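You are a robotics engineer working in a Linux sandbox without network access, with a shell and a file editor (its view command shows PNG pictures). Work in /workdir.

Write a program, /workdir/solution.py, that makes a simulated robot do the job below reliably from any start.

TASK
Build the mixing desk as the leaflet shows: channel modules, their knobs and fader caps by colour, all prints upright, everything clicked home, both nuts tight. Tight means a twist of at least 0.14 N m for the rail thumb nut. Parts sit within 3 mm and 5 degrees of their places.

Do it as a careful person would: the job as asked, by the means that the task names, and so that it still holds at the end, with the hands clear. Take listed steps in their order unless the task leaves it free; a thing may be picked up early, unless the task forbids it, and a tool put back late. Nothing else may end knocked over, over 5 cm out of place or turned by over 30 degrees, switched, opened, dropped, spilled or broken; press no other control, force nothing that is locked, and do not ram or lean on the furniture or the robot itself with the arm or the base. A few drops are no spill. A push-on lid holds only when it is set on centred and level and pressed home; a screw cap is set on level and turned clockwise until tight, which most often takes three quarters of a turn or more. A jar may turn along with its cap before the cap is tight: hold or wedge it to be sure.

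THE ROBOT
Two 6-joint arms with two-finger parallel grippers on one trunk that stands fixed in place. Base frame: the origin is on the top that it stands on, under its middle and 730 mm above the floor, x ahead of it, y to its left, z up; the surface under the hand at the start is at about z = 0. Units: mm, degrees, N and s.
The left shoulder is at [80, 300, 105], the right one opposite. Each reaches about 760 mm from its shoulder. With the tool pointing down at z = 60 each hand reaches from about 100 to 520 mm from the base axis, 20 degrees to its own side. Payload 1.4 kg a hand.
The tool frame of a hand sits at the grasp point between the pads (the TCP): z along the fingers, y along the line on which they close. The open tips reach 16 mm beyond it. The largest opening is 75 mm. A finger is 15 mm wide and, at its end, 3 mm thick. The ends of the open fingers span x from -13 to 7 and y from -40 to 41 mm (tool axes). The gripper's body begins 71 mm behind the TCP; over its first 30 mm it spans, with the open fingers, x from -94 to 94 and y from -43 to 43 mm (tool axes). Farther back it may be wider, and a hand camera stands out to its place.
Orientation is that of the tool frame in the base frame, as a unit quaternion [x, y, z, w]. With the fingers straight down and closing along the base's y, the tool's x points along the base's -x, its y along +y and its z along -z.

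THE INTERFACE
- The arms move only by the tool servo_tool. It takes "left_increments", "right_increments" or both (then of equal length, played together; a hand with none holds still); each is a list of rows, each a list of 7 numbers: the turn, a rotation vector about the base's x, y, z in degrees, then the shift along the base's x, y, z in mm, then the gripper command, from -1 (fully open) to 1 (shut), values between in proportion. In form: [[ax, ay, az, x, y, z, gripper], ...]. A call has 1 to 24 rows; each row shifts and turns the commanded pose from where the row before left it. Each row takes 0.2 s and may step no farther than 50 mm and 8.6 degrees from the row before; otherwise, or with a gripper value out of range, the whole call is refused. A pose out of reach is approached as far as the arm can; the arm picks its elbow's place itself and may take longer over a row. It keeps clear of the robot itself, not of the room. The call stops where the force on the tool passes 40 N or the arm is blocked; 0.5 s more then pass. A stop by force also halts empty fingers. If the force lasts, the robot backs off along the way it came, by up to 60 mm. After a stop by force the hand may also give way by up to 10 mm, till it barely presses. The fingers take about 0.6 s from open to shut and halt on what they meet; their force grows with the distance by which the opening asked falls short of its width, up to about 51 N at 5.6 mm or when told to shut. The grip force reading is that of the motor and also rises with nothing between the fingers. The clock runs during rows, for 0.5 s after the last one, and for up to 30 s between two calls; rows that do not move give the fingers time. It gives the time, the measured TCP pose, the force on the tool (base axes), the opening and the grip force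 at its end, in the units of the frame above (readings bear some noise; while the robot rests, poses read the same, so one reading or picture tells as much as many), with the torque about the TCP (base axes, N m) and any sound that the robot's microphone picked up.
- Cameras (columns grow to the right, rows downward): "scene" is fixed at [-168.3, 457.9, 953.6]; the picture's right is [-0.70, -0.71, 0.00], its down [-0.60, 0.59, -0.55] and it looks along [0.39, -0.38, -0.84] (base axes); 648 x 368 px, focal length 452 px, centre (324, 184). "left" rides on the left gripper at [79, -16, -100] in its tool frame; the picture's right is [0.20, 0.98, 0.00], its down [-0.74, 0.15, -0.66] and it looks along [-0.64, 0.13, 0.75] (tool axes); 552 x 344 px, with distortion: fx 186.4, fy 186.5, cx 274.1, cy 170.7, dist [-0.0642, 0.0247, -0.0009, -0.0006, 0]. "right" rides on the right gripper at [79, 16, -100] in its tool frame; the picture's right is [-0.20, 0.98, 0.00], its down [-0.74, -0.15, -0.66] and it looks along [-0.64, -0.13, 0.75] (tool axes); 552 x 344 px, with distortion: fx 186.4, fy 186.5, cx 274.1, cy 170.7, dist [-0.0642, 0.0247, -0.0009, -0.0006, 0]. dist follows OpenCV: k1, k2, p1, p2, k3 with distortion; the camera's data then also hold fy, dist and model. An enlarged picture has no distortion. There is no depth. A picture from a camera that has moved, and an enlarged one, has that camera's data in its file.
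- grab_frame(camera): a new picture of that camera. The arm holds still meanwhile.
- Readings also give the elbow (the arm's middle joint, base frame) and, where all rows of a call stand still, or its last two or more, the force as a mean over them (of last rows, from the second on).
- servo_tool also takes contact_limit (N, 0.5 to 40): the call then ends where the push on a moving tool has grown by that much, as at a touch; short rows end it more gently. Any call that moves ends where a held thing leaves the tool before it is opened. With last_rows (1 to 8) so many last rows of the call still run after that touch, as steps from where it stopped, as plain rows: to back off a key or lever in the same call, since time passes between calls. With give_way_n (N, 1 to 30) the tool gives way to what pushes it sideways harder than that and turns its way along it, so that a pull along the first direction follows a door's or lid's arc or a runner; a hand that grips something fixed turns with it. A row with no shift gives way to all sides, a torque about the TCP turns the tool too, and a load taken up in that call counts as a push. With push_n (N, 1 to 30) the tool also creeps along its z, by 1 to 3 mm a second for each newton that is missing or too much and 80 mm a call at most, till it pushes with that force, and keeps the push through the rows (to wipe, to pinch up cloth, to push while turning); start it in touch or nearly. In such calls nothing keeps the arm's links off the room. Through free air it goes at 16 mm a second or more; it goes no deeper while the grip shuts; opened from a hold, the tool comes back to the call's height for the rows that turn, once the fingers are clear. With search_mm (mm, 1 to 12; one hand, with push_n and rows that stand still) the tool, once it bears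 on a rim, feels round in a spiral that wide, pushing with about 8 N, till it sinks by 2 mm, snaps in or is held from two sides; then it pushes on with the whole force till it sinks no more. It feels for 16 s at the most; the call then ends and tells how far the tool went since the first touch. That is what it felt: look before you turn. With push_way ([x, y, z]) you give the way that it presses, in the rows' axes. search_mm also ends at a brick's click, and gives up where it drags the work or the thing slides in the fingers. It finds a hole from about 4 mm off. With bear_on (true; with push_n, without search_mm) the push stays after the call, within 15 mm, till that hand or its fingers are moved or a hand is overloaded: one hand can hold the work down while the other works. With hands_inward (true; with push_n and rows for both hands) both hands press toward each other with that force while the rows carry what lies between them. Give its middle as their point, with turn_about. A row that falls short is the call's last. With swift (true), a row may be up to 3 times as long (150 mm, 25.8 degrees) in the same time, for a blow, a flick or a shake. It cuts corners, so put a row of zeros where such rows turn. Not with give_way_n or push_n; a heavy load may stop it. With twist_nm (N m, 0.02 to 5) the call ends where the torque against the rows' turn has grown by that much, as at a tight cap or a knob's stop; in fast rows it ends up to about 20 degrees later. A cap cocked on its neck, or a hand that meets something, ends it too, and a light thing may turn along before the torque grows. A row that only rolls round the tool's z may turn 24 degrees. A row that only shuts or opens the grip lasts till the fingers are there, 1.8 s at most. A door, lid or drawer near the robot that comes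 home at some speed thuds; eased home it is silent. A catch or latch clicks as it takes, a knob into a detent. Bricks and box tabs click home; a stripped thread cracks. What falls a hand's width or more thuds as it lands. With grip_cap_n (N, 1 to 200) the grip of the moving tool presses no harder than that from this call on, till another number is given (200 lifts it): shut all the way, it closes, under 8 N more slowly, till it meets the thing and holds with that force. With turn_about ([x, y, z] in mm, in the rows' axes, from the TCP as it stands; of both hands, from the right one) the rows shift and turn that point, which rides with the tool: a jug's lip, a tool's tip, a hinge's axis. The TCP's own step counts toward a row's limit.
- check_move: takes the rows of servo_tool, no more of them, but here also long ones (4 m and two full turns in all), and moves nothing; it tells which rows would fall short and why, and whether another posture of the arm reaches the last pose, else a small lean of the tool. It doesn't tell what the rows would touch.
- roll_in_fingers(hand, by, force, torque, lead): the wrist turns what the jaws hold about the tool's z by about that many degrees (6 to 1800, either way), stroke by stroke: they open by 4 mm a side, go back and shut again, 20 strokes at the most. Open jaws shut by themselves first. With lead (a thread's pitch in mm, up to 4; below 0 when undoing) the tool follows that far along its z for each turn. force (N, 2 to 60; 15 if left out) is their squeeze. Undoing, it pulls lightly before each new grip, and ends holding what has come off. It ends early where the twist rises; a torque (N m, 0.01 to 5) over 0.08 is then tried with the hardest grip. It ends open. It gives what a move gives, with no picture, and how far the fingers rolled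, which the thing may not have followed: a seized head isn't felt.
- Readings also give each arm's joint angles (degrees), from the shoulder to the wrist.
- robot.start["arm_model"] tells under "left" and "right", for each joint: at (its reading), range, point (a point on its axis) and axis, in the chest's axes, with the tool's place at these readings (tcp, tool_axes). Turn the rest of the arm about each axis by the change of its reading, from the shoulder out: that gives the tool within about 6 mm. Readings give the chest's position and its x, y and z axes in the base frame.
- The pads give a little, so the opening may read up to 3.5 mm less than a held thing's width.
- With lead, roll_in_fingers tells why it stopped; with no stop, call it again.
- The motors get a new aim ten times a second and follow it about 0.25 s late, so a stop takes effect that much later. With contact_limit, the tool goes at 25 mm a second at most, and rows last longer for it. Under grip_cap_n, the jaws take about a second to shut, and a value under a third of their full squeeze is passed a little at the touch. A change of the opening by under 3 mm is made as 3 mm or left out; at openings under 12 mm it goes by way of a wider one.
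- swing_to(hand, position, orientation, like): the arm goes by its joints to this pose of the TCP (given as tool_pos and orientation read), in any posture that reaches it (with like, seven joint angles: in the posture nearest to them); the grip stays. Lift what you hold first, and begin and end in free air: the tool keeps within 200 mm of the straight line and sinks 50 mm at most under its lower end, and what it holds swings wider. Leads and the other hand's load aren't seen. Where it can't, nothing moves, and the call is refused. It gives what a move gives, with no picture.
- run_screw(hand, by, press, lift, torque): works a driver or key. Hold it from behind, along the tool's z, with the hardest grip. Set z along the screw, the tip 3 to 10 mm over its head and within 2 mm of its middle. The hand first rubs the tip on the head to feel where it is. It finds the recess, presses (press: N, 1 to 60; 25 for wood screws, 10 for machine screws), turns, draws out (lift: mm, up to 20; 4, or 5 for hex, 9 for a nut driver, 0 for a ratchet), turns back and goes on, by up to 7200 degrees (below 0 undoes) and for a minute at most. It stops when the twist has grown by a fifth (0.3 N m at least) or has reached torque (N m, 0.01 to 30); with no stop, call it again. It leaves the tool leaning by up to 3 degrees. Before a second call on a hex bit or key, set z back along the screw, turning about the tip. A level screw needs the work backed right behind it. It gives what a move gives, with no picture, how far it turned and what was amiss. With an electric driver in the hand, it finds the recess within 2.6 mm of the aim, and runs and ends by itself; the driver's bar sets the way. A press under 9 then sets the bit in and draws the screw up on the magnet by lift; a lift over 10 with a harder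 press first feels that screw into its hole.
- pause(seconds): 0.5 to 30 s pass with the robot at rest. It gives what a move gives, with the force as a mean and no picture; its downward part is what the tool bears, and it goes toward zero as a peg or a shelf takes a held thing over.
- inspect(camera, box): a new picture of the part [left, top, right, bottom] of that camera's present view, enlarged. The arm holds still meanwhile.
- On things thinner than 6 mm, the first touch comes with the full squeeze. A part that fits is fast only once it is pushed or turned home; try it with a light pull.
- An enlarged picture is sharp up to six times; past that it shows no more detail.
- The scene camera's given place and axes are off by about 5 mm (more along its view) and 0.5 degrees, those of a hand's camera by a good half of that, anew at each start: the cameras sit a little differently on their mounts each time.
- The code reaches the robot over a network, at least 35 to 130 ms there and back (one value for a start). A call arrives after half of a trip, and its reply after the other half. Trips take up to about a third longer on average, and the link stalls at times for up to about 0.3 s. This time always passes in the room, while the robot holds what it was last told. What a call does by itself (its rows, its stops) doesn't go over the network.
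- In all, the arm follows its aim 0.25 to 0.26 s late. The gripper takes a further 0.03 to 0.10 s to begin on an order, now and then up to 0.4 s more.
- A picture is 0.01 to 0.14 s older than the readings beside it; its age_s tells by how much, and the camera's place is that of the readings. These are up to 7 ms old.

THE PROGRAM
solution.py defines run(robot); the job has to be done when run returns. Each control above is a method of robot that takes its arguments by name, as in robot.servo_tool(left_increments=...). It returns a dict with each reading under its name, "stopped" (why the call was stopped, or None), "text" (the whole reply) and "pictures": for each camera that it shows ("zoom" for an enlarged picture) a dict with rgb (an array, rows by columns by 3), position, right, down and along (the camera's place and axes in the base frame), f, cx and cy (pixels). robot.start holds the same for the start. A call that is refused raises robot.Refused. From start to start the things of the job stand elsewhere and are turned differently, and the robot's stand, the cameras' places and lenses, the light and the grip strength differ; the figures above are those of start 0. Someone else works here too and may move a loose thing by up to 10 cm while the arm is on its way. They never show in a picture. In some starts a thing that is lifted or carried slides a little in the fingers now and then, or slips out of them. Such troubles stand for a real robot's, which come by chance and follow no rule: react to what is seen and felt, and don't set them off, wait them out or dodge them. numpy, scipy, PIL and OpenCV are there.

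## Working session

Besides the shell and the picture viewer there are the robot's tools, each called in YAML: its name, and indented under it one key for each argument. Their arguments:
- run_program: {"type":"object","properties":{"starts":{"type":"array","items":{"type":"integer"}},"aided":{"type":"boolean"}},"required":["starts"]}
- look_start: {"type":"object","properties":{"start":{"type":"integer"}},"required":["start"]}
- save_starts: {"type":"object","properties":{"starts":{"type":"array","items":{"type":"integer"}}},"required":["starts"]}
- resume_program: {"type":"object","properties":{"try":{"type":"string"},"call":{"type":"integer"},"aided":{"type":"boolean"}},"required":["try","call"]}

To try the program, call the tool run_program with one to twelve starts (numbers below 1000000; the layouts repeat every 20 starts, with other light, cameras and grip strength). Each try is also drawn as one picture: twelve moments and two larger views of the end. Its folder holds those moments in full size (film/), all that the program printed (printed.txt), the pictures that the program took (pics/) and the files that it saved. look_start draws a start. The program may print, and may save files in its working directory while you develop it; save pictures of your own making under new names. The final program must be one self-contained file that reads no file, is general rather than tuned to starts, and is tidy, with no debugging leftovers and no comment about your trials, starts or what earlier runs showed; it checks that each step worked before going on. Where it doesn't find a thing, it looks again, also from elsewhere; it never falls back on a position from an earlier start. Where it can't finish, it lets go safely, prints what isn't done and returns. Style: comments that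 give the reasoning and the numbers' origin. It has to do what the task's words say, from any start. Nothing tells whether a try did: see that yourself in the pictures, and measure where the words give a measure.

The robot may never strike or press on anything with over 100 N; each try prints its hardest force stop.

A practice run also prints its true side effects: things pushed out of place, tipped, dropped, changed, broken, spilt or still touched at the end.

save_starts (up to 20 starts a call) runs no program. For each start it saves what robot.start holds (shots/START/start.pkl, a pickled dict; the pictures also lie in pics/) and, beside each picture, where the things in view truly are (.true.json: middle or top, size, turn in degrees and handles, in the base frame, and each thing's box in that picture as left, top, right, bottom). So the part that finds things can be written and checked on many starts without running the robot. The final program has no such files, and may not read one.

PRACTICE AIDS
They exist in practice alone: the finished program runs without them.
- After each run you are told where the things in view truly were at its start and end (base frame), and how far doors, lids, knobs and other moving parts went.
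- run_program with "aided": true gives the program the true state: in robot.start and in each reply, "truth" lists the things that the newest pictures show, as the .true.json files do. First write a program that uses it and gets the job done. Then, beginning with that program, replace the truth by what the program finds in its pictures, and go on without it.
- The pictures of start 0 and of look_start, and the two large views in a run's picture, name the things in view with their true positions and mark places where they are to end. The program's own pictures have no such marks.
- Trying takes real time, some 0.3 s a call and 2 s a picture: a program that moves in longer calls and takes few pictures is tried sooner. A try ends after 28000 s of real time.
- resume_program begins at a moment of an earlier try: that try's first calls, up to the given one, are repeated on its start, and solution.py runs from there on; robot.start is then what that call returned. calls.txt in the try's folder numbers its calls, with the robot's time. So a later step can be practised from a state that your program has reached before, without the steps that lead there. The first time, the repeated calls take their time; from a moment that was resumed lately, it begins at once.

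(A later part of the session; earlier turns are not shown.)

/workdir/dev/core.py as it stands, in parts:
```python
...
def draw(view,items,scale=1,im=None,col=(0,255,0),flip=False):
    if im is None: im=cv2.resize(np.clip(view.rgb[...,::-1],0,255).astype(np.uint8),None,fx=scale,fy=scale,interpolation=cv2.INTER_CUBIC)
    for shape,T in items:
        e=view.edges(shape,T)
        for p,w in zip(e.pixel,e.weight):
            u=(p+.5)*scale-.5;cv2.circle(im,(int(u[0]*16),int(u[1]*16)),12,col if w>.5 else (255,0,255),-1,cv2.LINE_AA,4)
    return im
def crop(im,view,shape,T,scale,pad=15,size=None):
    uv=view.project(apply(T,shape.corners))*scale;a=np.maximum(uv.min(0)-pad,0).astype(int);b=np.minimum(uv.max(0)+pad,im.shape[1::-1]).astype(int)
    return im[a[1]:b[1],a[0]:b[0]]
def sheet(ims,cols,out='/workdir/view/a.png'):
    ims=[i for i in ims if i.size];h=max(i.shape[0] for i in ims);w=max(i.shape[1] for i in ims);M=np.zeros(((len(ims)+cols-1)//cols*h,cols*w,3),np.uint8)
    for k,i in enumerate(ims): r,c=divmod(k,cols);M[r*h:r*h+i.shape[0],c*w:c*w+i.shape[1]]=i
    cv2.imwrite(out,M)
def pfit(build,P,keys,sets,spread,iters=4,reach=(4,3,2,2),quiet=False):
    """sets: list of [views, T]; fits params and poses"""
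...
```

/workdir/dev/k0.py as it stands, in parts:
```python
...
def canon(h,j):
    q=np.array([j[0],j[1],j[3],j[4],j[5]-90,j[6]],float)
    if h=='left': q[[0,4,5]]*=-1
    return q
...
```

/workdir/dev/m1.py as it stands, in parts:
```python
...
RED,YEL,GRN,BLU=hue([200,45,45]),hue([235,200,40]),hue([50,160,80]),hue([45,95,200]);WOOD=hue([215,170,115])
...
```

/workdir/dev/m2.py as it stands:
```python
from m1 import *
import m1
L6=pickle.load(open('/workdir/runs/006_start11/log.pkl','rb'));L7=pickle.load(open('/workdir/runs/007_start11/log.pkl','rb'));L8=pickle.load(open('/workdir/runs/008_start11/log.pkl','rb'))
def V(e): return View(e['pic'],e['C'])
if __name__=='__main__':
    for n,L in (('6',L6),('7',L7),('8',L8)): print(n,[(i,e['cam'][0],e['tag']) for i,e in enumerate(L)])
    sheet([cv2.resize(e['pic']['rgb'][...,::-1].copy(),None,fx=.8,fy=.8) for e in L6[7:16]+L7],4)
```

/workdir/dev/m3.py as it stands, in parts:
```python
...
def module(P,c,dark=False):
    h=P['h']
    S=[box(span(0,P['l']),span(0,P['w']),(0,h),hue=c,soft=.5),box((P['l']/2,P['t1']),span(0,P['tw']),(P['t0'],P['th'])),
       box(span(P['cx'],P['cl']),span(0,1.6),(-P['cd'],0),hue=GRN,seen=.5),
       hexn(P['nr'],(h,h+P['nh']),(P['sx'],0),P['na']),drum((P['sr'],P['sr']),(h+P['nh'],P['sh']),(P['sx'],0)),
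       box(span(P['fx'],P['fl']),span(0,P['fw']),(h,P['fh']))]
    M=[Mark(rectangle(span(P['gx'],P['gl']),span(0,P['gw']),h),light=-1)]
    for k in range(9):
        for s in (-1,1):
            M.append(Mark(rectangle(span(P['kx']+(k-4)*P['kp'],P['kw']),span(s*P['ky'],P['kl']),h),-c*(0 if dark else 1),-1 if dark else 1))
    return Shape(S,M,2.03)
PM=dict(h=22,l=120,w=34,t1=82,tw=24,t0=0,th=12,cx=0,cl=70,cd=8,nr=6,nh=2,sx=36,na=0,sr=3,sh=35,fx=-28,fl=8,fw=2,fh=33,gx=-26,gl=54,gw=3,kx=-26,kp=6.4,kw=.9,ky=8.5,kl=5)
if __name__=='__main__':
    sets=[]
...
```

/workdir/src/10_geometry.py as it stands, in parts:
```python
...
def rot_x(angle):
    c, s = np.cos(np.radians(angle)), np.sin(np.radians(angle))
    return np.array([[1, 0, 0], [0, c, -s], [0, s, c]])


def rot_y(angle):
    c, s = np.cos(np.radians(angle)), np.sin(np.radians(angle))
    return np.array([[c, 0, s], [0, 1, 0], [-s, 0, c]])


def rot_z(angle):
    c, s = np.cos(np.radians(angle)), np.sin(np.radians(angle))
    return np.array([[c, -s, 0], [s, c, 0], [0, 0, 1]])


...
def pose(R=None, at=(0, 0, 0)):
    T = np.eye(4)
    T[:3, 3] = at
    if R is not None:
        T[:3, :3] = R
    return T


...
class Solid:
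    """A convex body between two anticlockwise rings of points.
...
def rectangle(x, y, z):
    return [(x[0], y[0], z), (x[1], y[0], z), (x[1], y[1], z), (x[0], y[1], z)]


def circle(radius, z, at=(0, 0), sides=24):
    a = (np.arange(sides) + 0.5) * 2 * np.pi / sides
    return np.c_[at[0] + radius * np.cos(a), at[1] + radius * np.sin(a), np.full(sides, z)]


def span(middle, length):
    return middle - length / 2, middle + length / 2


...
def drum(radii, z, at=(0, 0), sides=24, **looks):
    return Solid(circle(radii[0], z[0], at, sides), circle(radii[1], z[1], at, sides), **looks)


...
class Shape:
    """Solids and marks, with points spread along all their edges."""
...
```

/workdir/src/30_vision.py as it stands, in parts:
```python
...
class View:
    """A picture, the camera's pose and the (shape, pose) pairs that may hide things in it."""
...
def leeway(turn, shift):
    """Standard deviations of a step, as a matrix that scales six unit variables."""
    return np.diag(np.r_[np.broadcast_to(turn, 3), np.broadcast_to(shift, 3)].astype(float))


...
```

View /workdir/view/a.png

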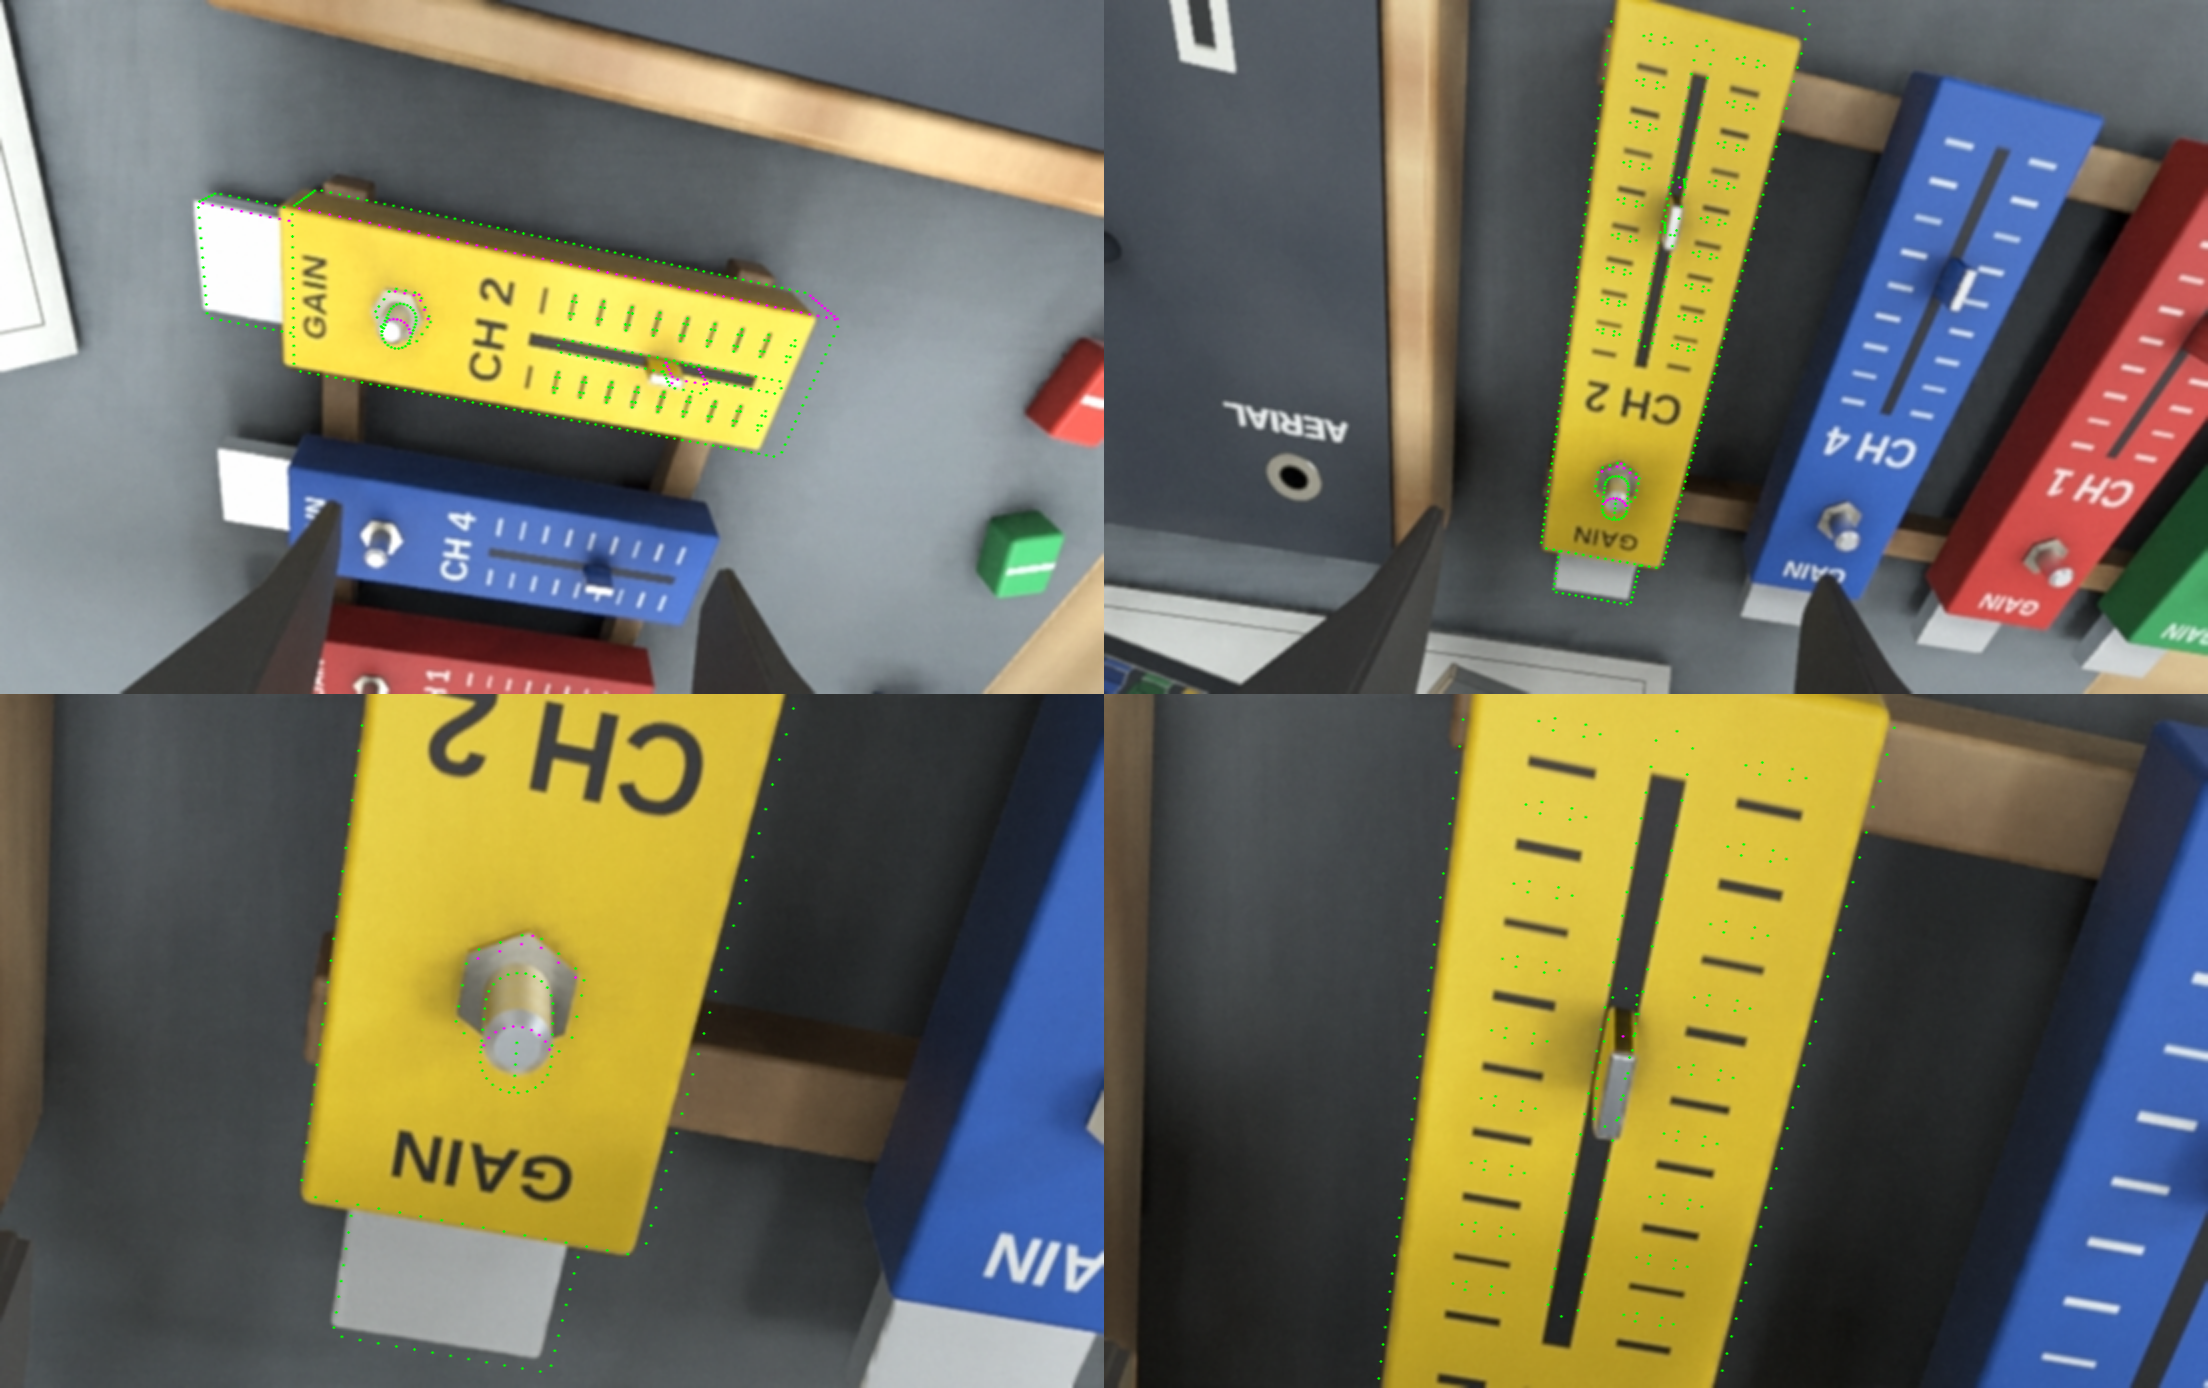

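```bash
cd /workdir/dev; cat > m4.py <<'E'
from m3 import *
P=dict(PM,gx=-23,kx=-23,fx=-24,gl=52,l=118,t1=82,sx=35.5)
Y=pose(None,[378,222.5,16])
vs=[V(L6[i]) for i in (16,17,13,14,15)]
f=fit([(module(P,YEL,1),Y)],vs[:2],leeway(.5,2));print(f.T[:3,3],f.score)
sets=[[[v],f.T] for v in vs]
keys=[k for k in P if k not in('w','cx','cl','cd','t0')]
for k in range(2): P=pfit(lambda P:module(P,YEL,1),P,keys,sets,leeway(.3,.7),iters=5,reach=(8,6,4,3))
print([s[1][:3,3] for s in sets])
sheet([draw(s[0][0],[(module(P,YEL,1),s[1])],1.5) for s in sets],3)
E
python m4.py
```

```text
[378.64 222.4   16.48] 0.5578643286924436
h=20.72(0.19) l=117.90(0.14) t1=80.85(0.24) tw=23.65(0.11) th=8.25(0.41) nr=5.75(0.05) nh=0.75(0.23) sx=33.89(0.09) na=-0.59(1.28) sr=3.02(0.03) sh=31.18(0.27) fx=-25.18(0.13) fl=8.61(0.24) fw=2.72(0.09) fh=30.25(0.34) gx=-23.37(0.10) gl=54.62(0.18) gw=2.86(0.03) kx=-23.68(0.06) kp=6.52(0.01) kw=0.76(0.02) ky=8.73(0.02) kl=5.52(0.04)
scores [0.85 0.86 0.88 0.92 0.87]
h=19.98(0.18) l=117.73(0.14) t1=80.72(0.24) tw=23.65(0.11) th=7.51(0.40) nr=5.76(0.05) nh=0.68(0.23) sx=33.87(0.09) na=-0.47(1.28) sr=3.02(0.03) sh=30.40(0.27) fx=-25.11(0.15) fl=8.62(0.28) fw=2.94(0.09) fh=29.06(0.32) gx=-23.31(0.10) gl=54.60(0.18) gw=2.86(0.03) kx=-23.62(0.06) kp=6.52(0.01) kw=0.76(0.02) ky=8.73(0.02) kl=5.52(0.04)
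scores [0.85 0.87 0.88 0.92 0.88]
[array([380.37, 222.28,  18.12]), array([378.97, 221.95,  18.72]), array([380.09, 221.58,  16.14]), array([378.45, 221.93,  17.31]), array([380.04, 222.42,  16.83])]
```

View /workdir/view/a.png

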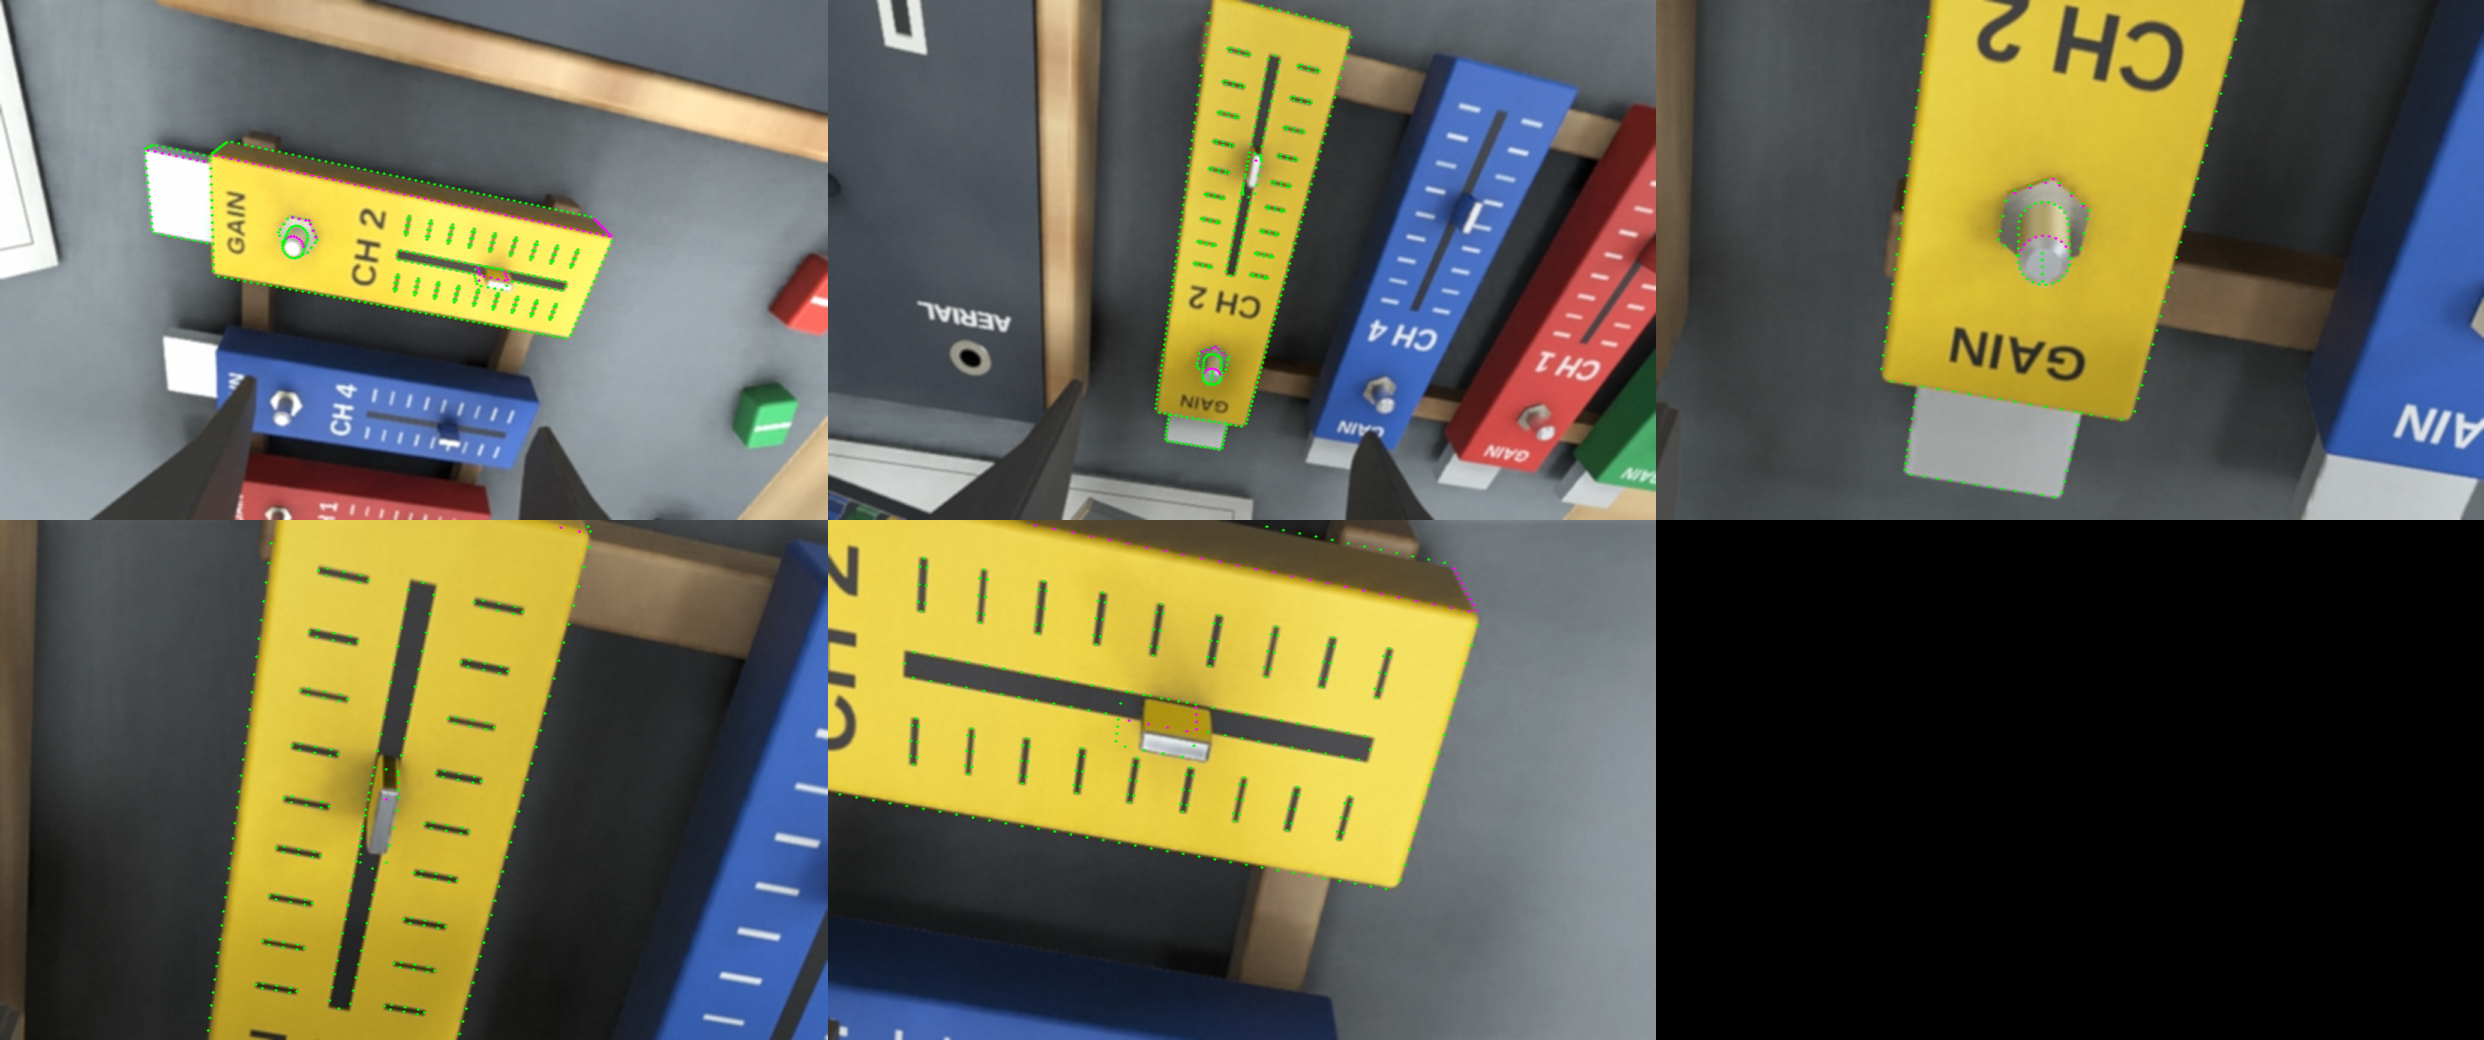

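```bash
cd /workdir/dev; cat >> m2.py <<'E'
def toolT(e,h):
    import k1,k0
    q=k0.canon(h,e['last'][h+'_joint angles']);T=k0.fk(h,q);T[:3,3]=e['last'][h+'_tool_pos'];return k1.tfk(h,k0.ik(h,T))
E
sed -i 's/hue=c,soft=.5/hue=c,soft=.99/' m3.py
cat > m4.py <<'E'
from m3 import *
P=dict(PM,gx=-23.8,kx=-24,fx=-27.5,gl=55.5,l=120,t1=82,sx=34.5,kp=6.64,ky=8.9,kl=5.6,kw=.78,gw=2.9,h=20,th=10,sh=32,fh=31,nh=1.5,nr=5.8)
Y=pose(None,[379,222,16])
vs=[V(L6[i]) for i in (16,17,13,14,15)]
f=fit([(module(P,YEL,1),Y)],vs[:2],leeway(.5,2));print(f.T[:3,3],f.score)
sets=[[[v],f.T] for v in vs]
keys=[k for k in P if k not in('l','cx','cl','cd','t0')]
for k in range(2): P=pfit(lambda P:module(P,YEL,1),P,keys,sets,leeway(.3,.7),iters=5,reach=(8,6,4,3))
R=pose(None,[379,344.5,16]);f=fit([(module(P,RED),R)],[V(L8[1])],leeway(.5,2));print(f.T[:3,3],f.score)
rel=inv(toolT(L8[1],'left'))@f.T
sets=[[[V(L8[i])],toolT(L8[i],'left')@rel] for i in (3,4,5,6,8,7)]
for k in range(2): P=pfit(lambda P:module(P,RED),P,['h','th','t0','cx','cl','cd','sh','fh','fx','fl','t1'],sets,leeway(.7,1.5),iters=5,reach=(8,6,4,3))
sheet([draw(s[0][0],[(module(P,RED),s[1])],1.5) for s in sets],3)
E
python m4.py
```

```text
[379.89 222.66  15.55] 0.6340875621166691
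h=19.90(0.20) w=34.70(0.05) t1=82.15(0.24) tw=24.08(0.12) th=7.40(0.41) nr=5.87(0.05) nh=0.66(0.22) sx=34.29(0.09) na=-0.39(1.28) sr=3.08(0.03) sh=30.30(0.28) fx=-27.82(0.08) fl=7.61(0.12) fw=2.16(0.07) fh=30.53(0.29) gx=-23.83(0.10) gl=55.42(0.18) gw=2.91(0.03) kx=-24.14(0.05) kp=6.62(0.01) kw=0.77(0.02) ky=8.86(0.02) kl=5.60(0.04)
scores [0.84 0.87 0.88 0.92 0.93]
h=19.66(0.20) w=34.81(0.05) t1=82.12(0.24) tw=24.14(0.12) th=6.93(0.42) nr=5.88(0.05) nh=0.62(0.23) sx=34.36(0.09) na=-0.33(1.27) sr=3.08(0.03) sh=30.20(0.28) fx=-27.76(0.08) fl=7.62(0.12) fw=2.17(0.07) fh=30.23(0.29) gx=-23.78(0.10) gl=55.51(0.18) gw=2.91(0.03) kx=-24.08(0.05) kp=6.63(0.01) kw=0.78(0.02) ky=8.89(0.02) kl=5.62(0.04)
scores [0.85 0.88 0.88 0.92 0.93]
[379.66 345.29  16.42] 0.657666425392475
h=19.59(0.04) th=7.45(0.08) t0=-0.18(0.08) cx=0.05(0.14) cl=69.82(0.28) cd=10.94(0.07) sh=31.05(0.07) fh=29.73(0.10) fx=-27.79(0.08) fl=7.77(0.16) t1=82.07(0.12)
scores [0.68 0.69 0.77 0.67 0.67 0.66]
h=19.58(0.04) th=7.46(0.08) t0=-0.18(0.08) cx=0.07(0.13) cl=69.84(0.26) cd=11.12(0.06) sh=31.06(0.07) fh=29.66(0.10) fx=-27.79(0.08) fl=7.77(0.16) t1=82.07(0.12)
scores [0.69 0.7  0.76 0.68 0.68 0.66]
```

View /workdir/view/a.png

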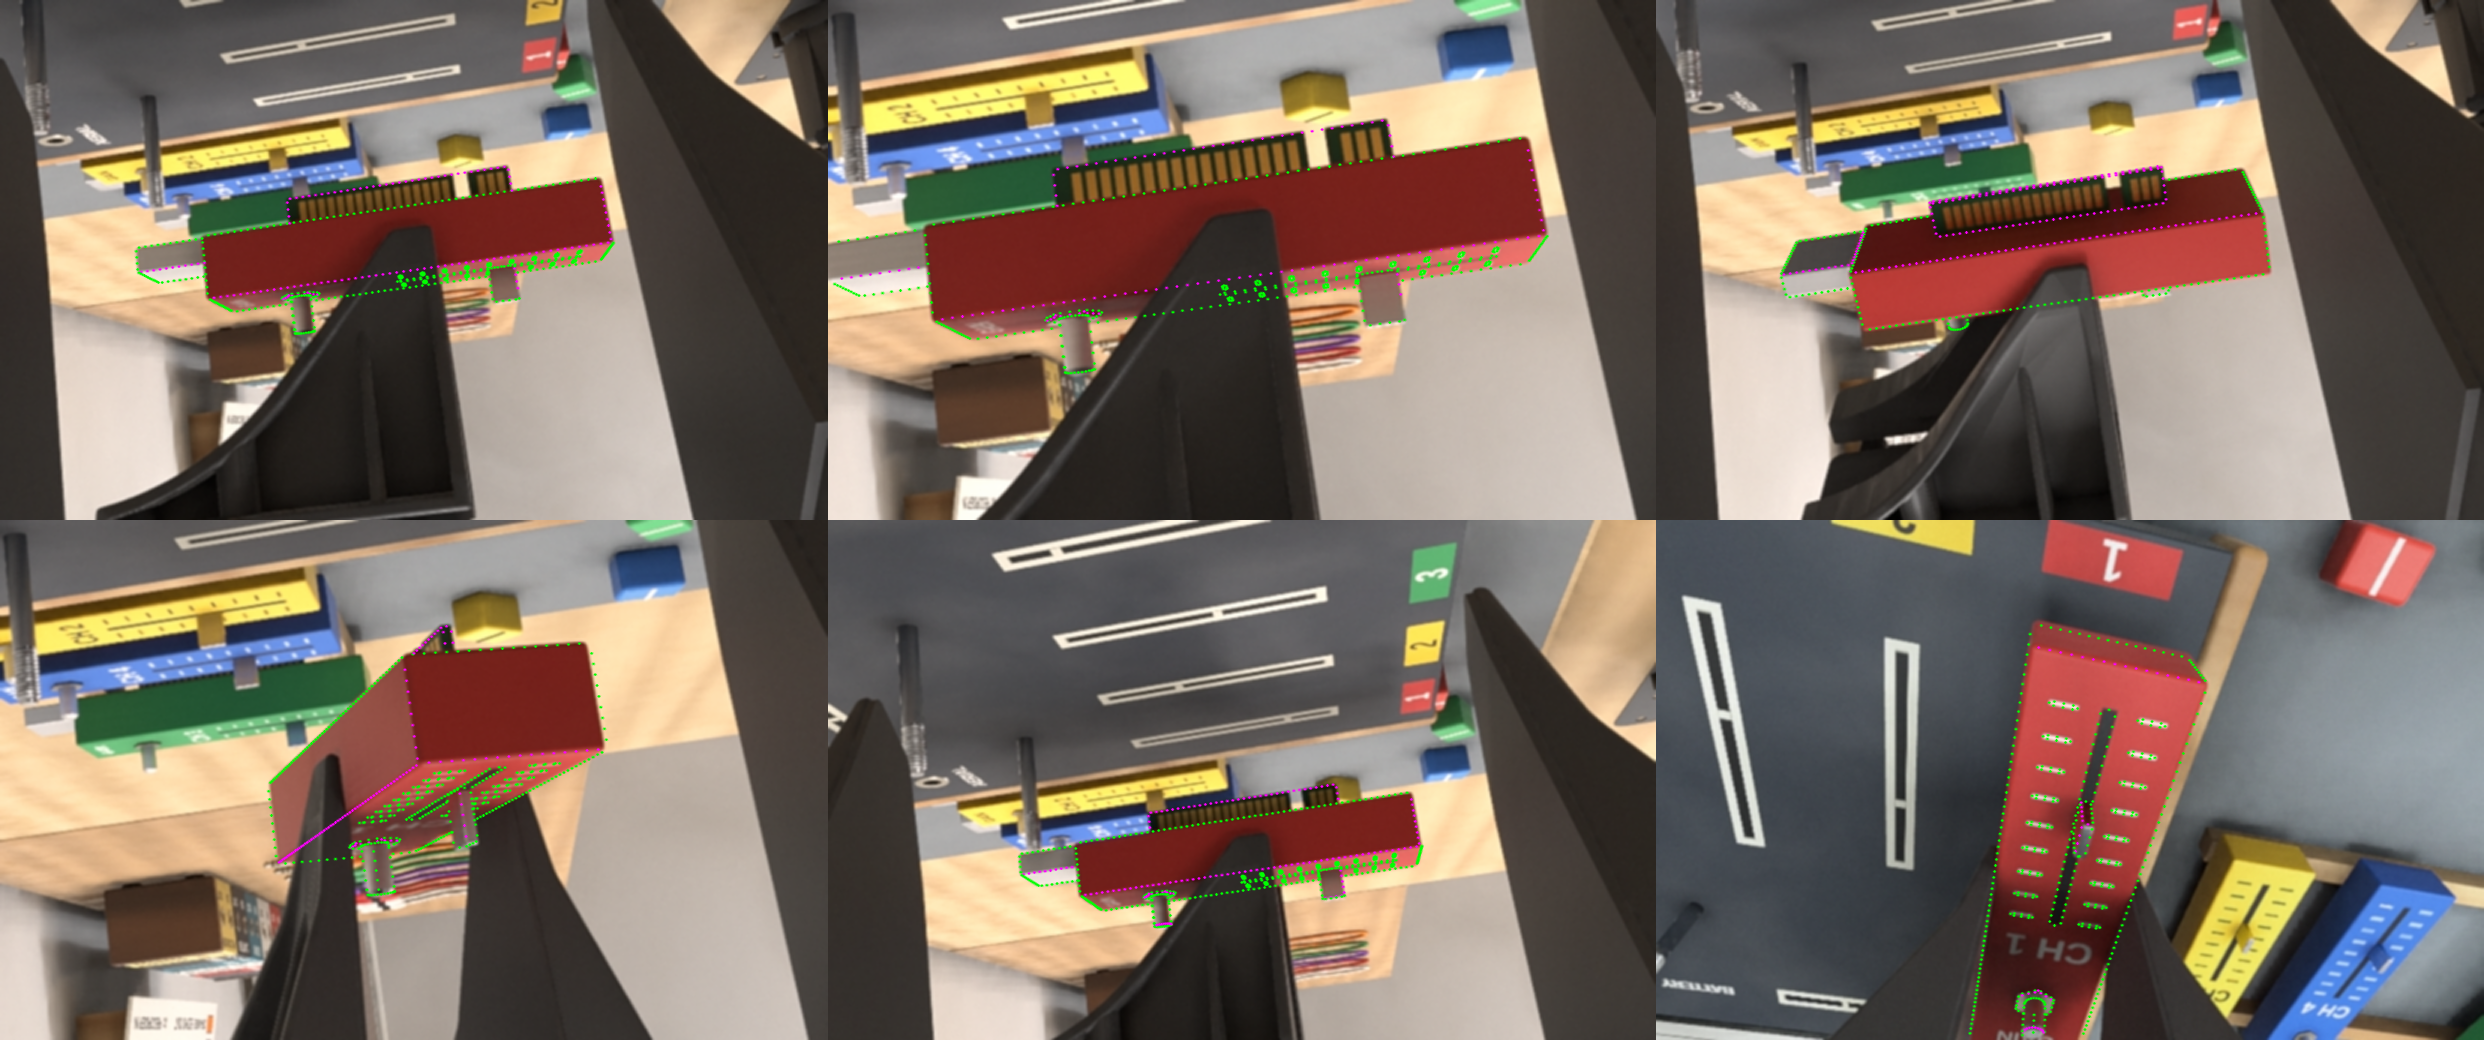

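```bash
cd /workdir/dev; cat > m5.py <<'E'
from m3 import *
def knob(P,c): return Shape([drum((P['r0'],P['r1']),(0,P['h1']),hue=c),drum((P['r1'],P['r2']),(P['h1'],P['h']),hue=c)],[Mark(circle(P['rd'],P['h']),-c,P['li']),Mark(circle(P['rh'],0)[::-1],light=-1)],1.5)
def cap(P,c): return Shape([Solid(rectangle(span(0,P['l0']-3),span(0,P['w0']-3),1.5),rectangle(span(0,P['l1']-3),span(0,P['w1']-3),P['h']-1.5),hue=c,soft=1.5)],[Mark(rectangle(span(0,P['mw']),span(0,P['ml']),P['h']),-c,1)],1.53)
def nut(P): return Shape([drum((P['r0'],P['r0']),(0,P['h1'])),drum((P['r0'],P['r2']),(P['h1'],P['h']))],[Mark(circle(P['rh'],P['h']),light=-1)],1.5)
if __name__=='__main__':
    ims=[]
    def show(sets,S):
        for s in sets:
            for v in s[0]: ims.append(crop(draw(v,[(S,s[1])],2.5),v,S,s[1],2.5,25))
    P=dict(r0=9,r1=8.2,h1=16,r2=7.8,h=17,rd=7,rh=3,li=1)
    T=pose(rot_z(5)@rot_x(90),[222+2,-352+8,5]);vs=[V(L6[i]) for i in (1,2,3)]
    best=max((fit([(knob(P,YEL),pose(rot_z(a)@rot_y(93),[224,-353,5])@pose(None,[0,0,-8.5]))],vs,leeway(5,4)) for a in range(0,360,30)),key=lambda f:f.score);print(best.T,best.score)
    sets=[[[v],best.T] for v in vs];P=pfit(lambda P:knob(P,YEL),P,['r1','h1','r2','rd','rh','h'],sets,leeway(1,.5),iters=6);show(sets,knob(P,YEL))
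    sets=[[[V(L6[0])],fit([(knob(P,RED),pose(None,[225,-214,6]))],[V(L6[0])],leeway(.1,[4,4,.5])).T]];P=pfit(lambda P:knob(P,RED),P,['r0','r1','r2','rd','h1'],sets,leeway(.1,.3),iters=6);show(sets,knob(P,RED))
    for i,at,P in ((5,[287,-184,6],dict(r0=12,r1=11,h1=16,r2=10.5,h=17,rd=9,rh=3,li=1)),(6,[274,-258,6],dict(r0=18,r1=17.5,h1=17,r2=15.5,h=20,rd=14,rh=3,li=0))):
        sets=[[[V(L6[i])],fit([(knob(P,NO_HUE),pose(None,at))],[V(L6[i])],leeway(.1,[4,4,.5])).T]];P=pfit(lambda P:knob(P,NO_HUE),P,['r0','r1','r2','rd','h1','h'],sets,leeway(.1,[1,1,.2]),iters=6,reach=(8,6,4,3));show(sets,knob(P,NO_HUE));print(sets[0][1][:3,3])
    P=dict(r0=11,h1=11,r2=4,h=15,rh=3)
    sets=[[[V(L6[4])],fit([(nut(P),pose(None,[379,-164,6]))],[V(L6[4])],leeway(.1,[4,4,.5])).T]];P=pfit(nut,P,['r0','r2','rh','h1'],sets,leeway(.1,[1,1,.2]),iters=6,reach=(8,6,4,3));show(sets,nut(P))
    P=dict(l0=24,w0=16,l1=24,w1=16,h=16,mw=2,ml=14);vs=[V(L6[i]) for i in (11,12)]
    best=fit([(cap(P,RED),pose(rot_z(87),[216,217,6]))],vs,leeway([.3,.3,5],[4,4,.5]));print(best.T[:3,3],best.score)
    sets=[[[v],best.T] for v in vs];P=pfit(lambda P:cap(P,RED),P,list(P),sets,leeway(.2,[1,1,.2]),iters=6);show(sets,cap(P,RED))
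    sheet(ims,5)
E
python m5.py
```

```text
[[  -0.11    0.97    0.21  231.55]
 [  -0.06    0.21   -0.98 -345.47]
 [  -0.99   -0.12    0.03    2.38]
 [   0.      0.      0.      1.  ]] 0.4409352205001614
r1=8.20(0.04) h1=16.52(0.05) r2=6.96(0.11) rd=6.93(0.07) rh=3.15(0.07) h=17.09(0.05)
scores [0.8  0.78 0.66]
r0=8.86(0.05) r1=8.46(0.05) r2=6.96(0.07) rd=6.95(0.04) h1=15.06(0.18)
scores [0.8]
r0=11.81(0.08) r1=10.86(0.03) r2=10.21(0.07) rd=9.17(0.03) h1=15.37(0.26) h=16.64(0.25)
scores [0.74]
[ 297.94 -186.43    5.65]
r0=18.51(0.11) r1=17.90(0.06) r2=15.87(0.08) rd=14.90(0.06) h1=12.77(0.42) h=15.05(0.42)
scores [0.3]
[ 271.75 -266.45    6.2 ]
r0=11.02(0.03) r2=4.23(0.17) rh=2.53(0.08) h1=10.70(0.20)
scores [0.66]
[225.24 216.62   4.28] 0.3446114432637629
l0=23.15(0.10) w0=15.43(0.14) l1=23.35(0.09) w1=15.29(0.10) h=16.34(0.20) mw=2.31(0.06) ml=14.12(0.13)
scores [0.94 0.87]
```

View /workdir/view/a.png

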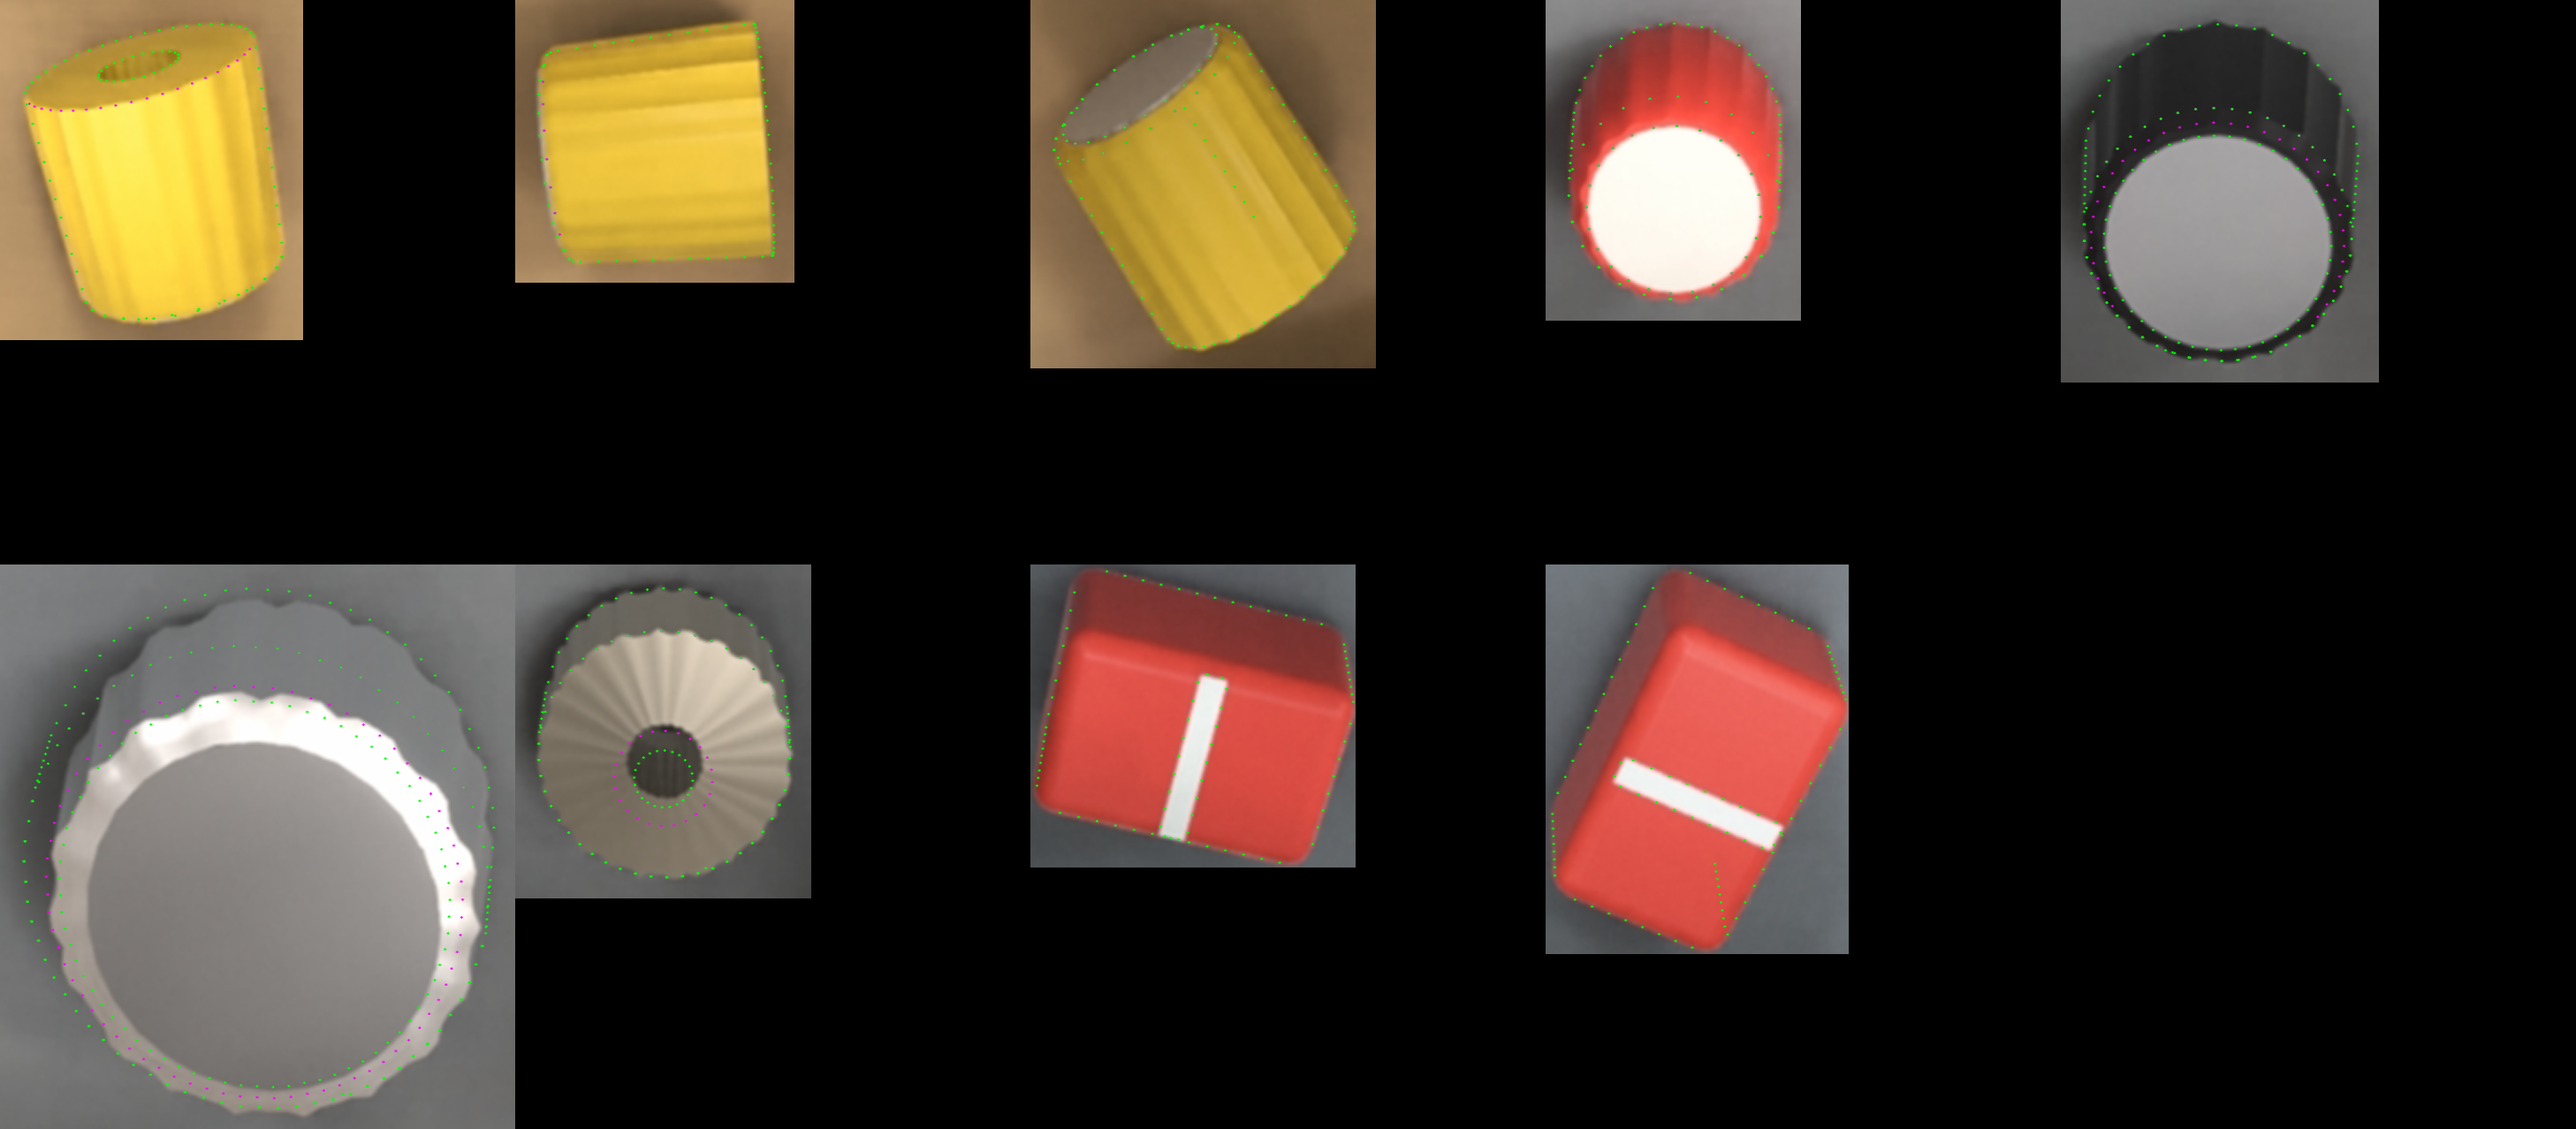

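```bash
cd /workdir/dev; cat > m6.py <<'E'
from m3 import *
import k1
ZS=(15.5,5,-5,-20,-37)
def hand(P,w):
    S=[]
    rings=[(P['z0'] if i==0 else z,P[f'b{i}'],P[f'f{i}'],P[f'i{i}'],P[f't{i}']) for i,z in enumerate(ZS)]
    for s in (-1,1):
        R=[rectangle((b,f),sorted((s*(w/2+i),s*(w/2+t))),z) for z,b,f,i,t in rings]
        S+=[Solid(lo,up) for up,lo in zip(R,R[1:])]
    return Shape(S,[],2.03)
P=dict(z0=15.5)
for i,(b,t) in enumerate(((-4,2.2),(-13,4),(-22,6),(-35,13),(-50,24))): P.update({f'b{i}':b,f'f{i}':7,f'i{i}':0,f't{i}':t})
if __name__=='__main__':
    ims=[]
    for e in L7[4:9]+[L8[0]]:
        v=View(e['pic'],inv(e['T'])@e['C']);w=e['last']['left_opening'];print(w)
        ims.append(draw(v,[(hand(P,w),np.eye(4))],2)[100:,100:-100])
    sheet(ims,3)
E
python m6.py
```

```text
0.0
17.9
33.9
55.0
74.9
48.0
```

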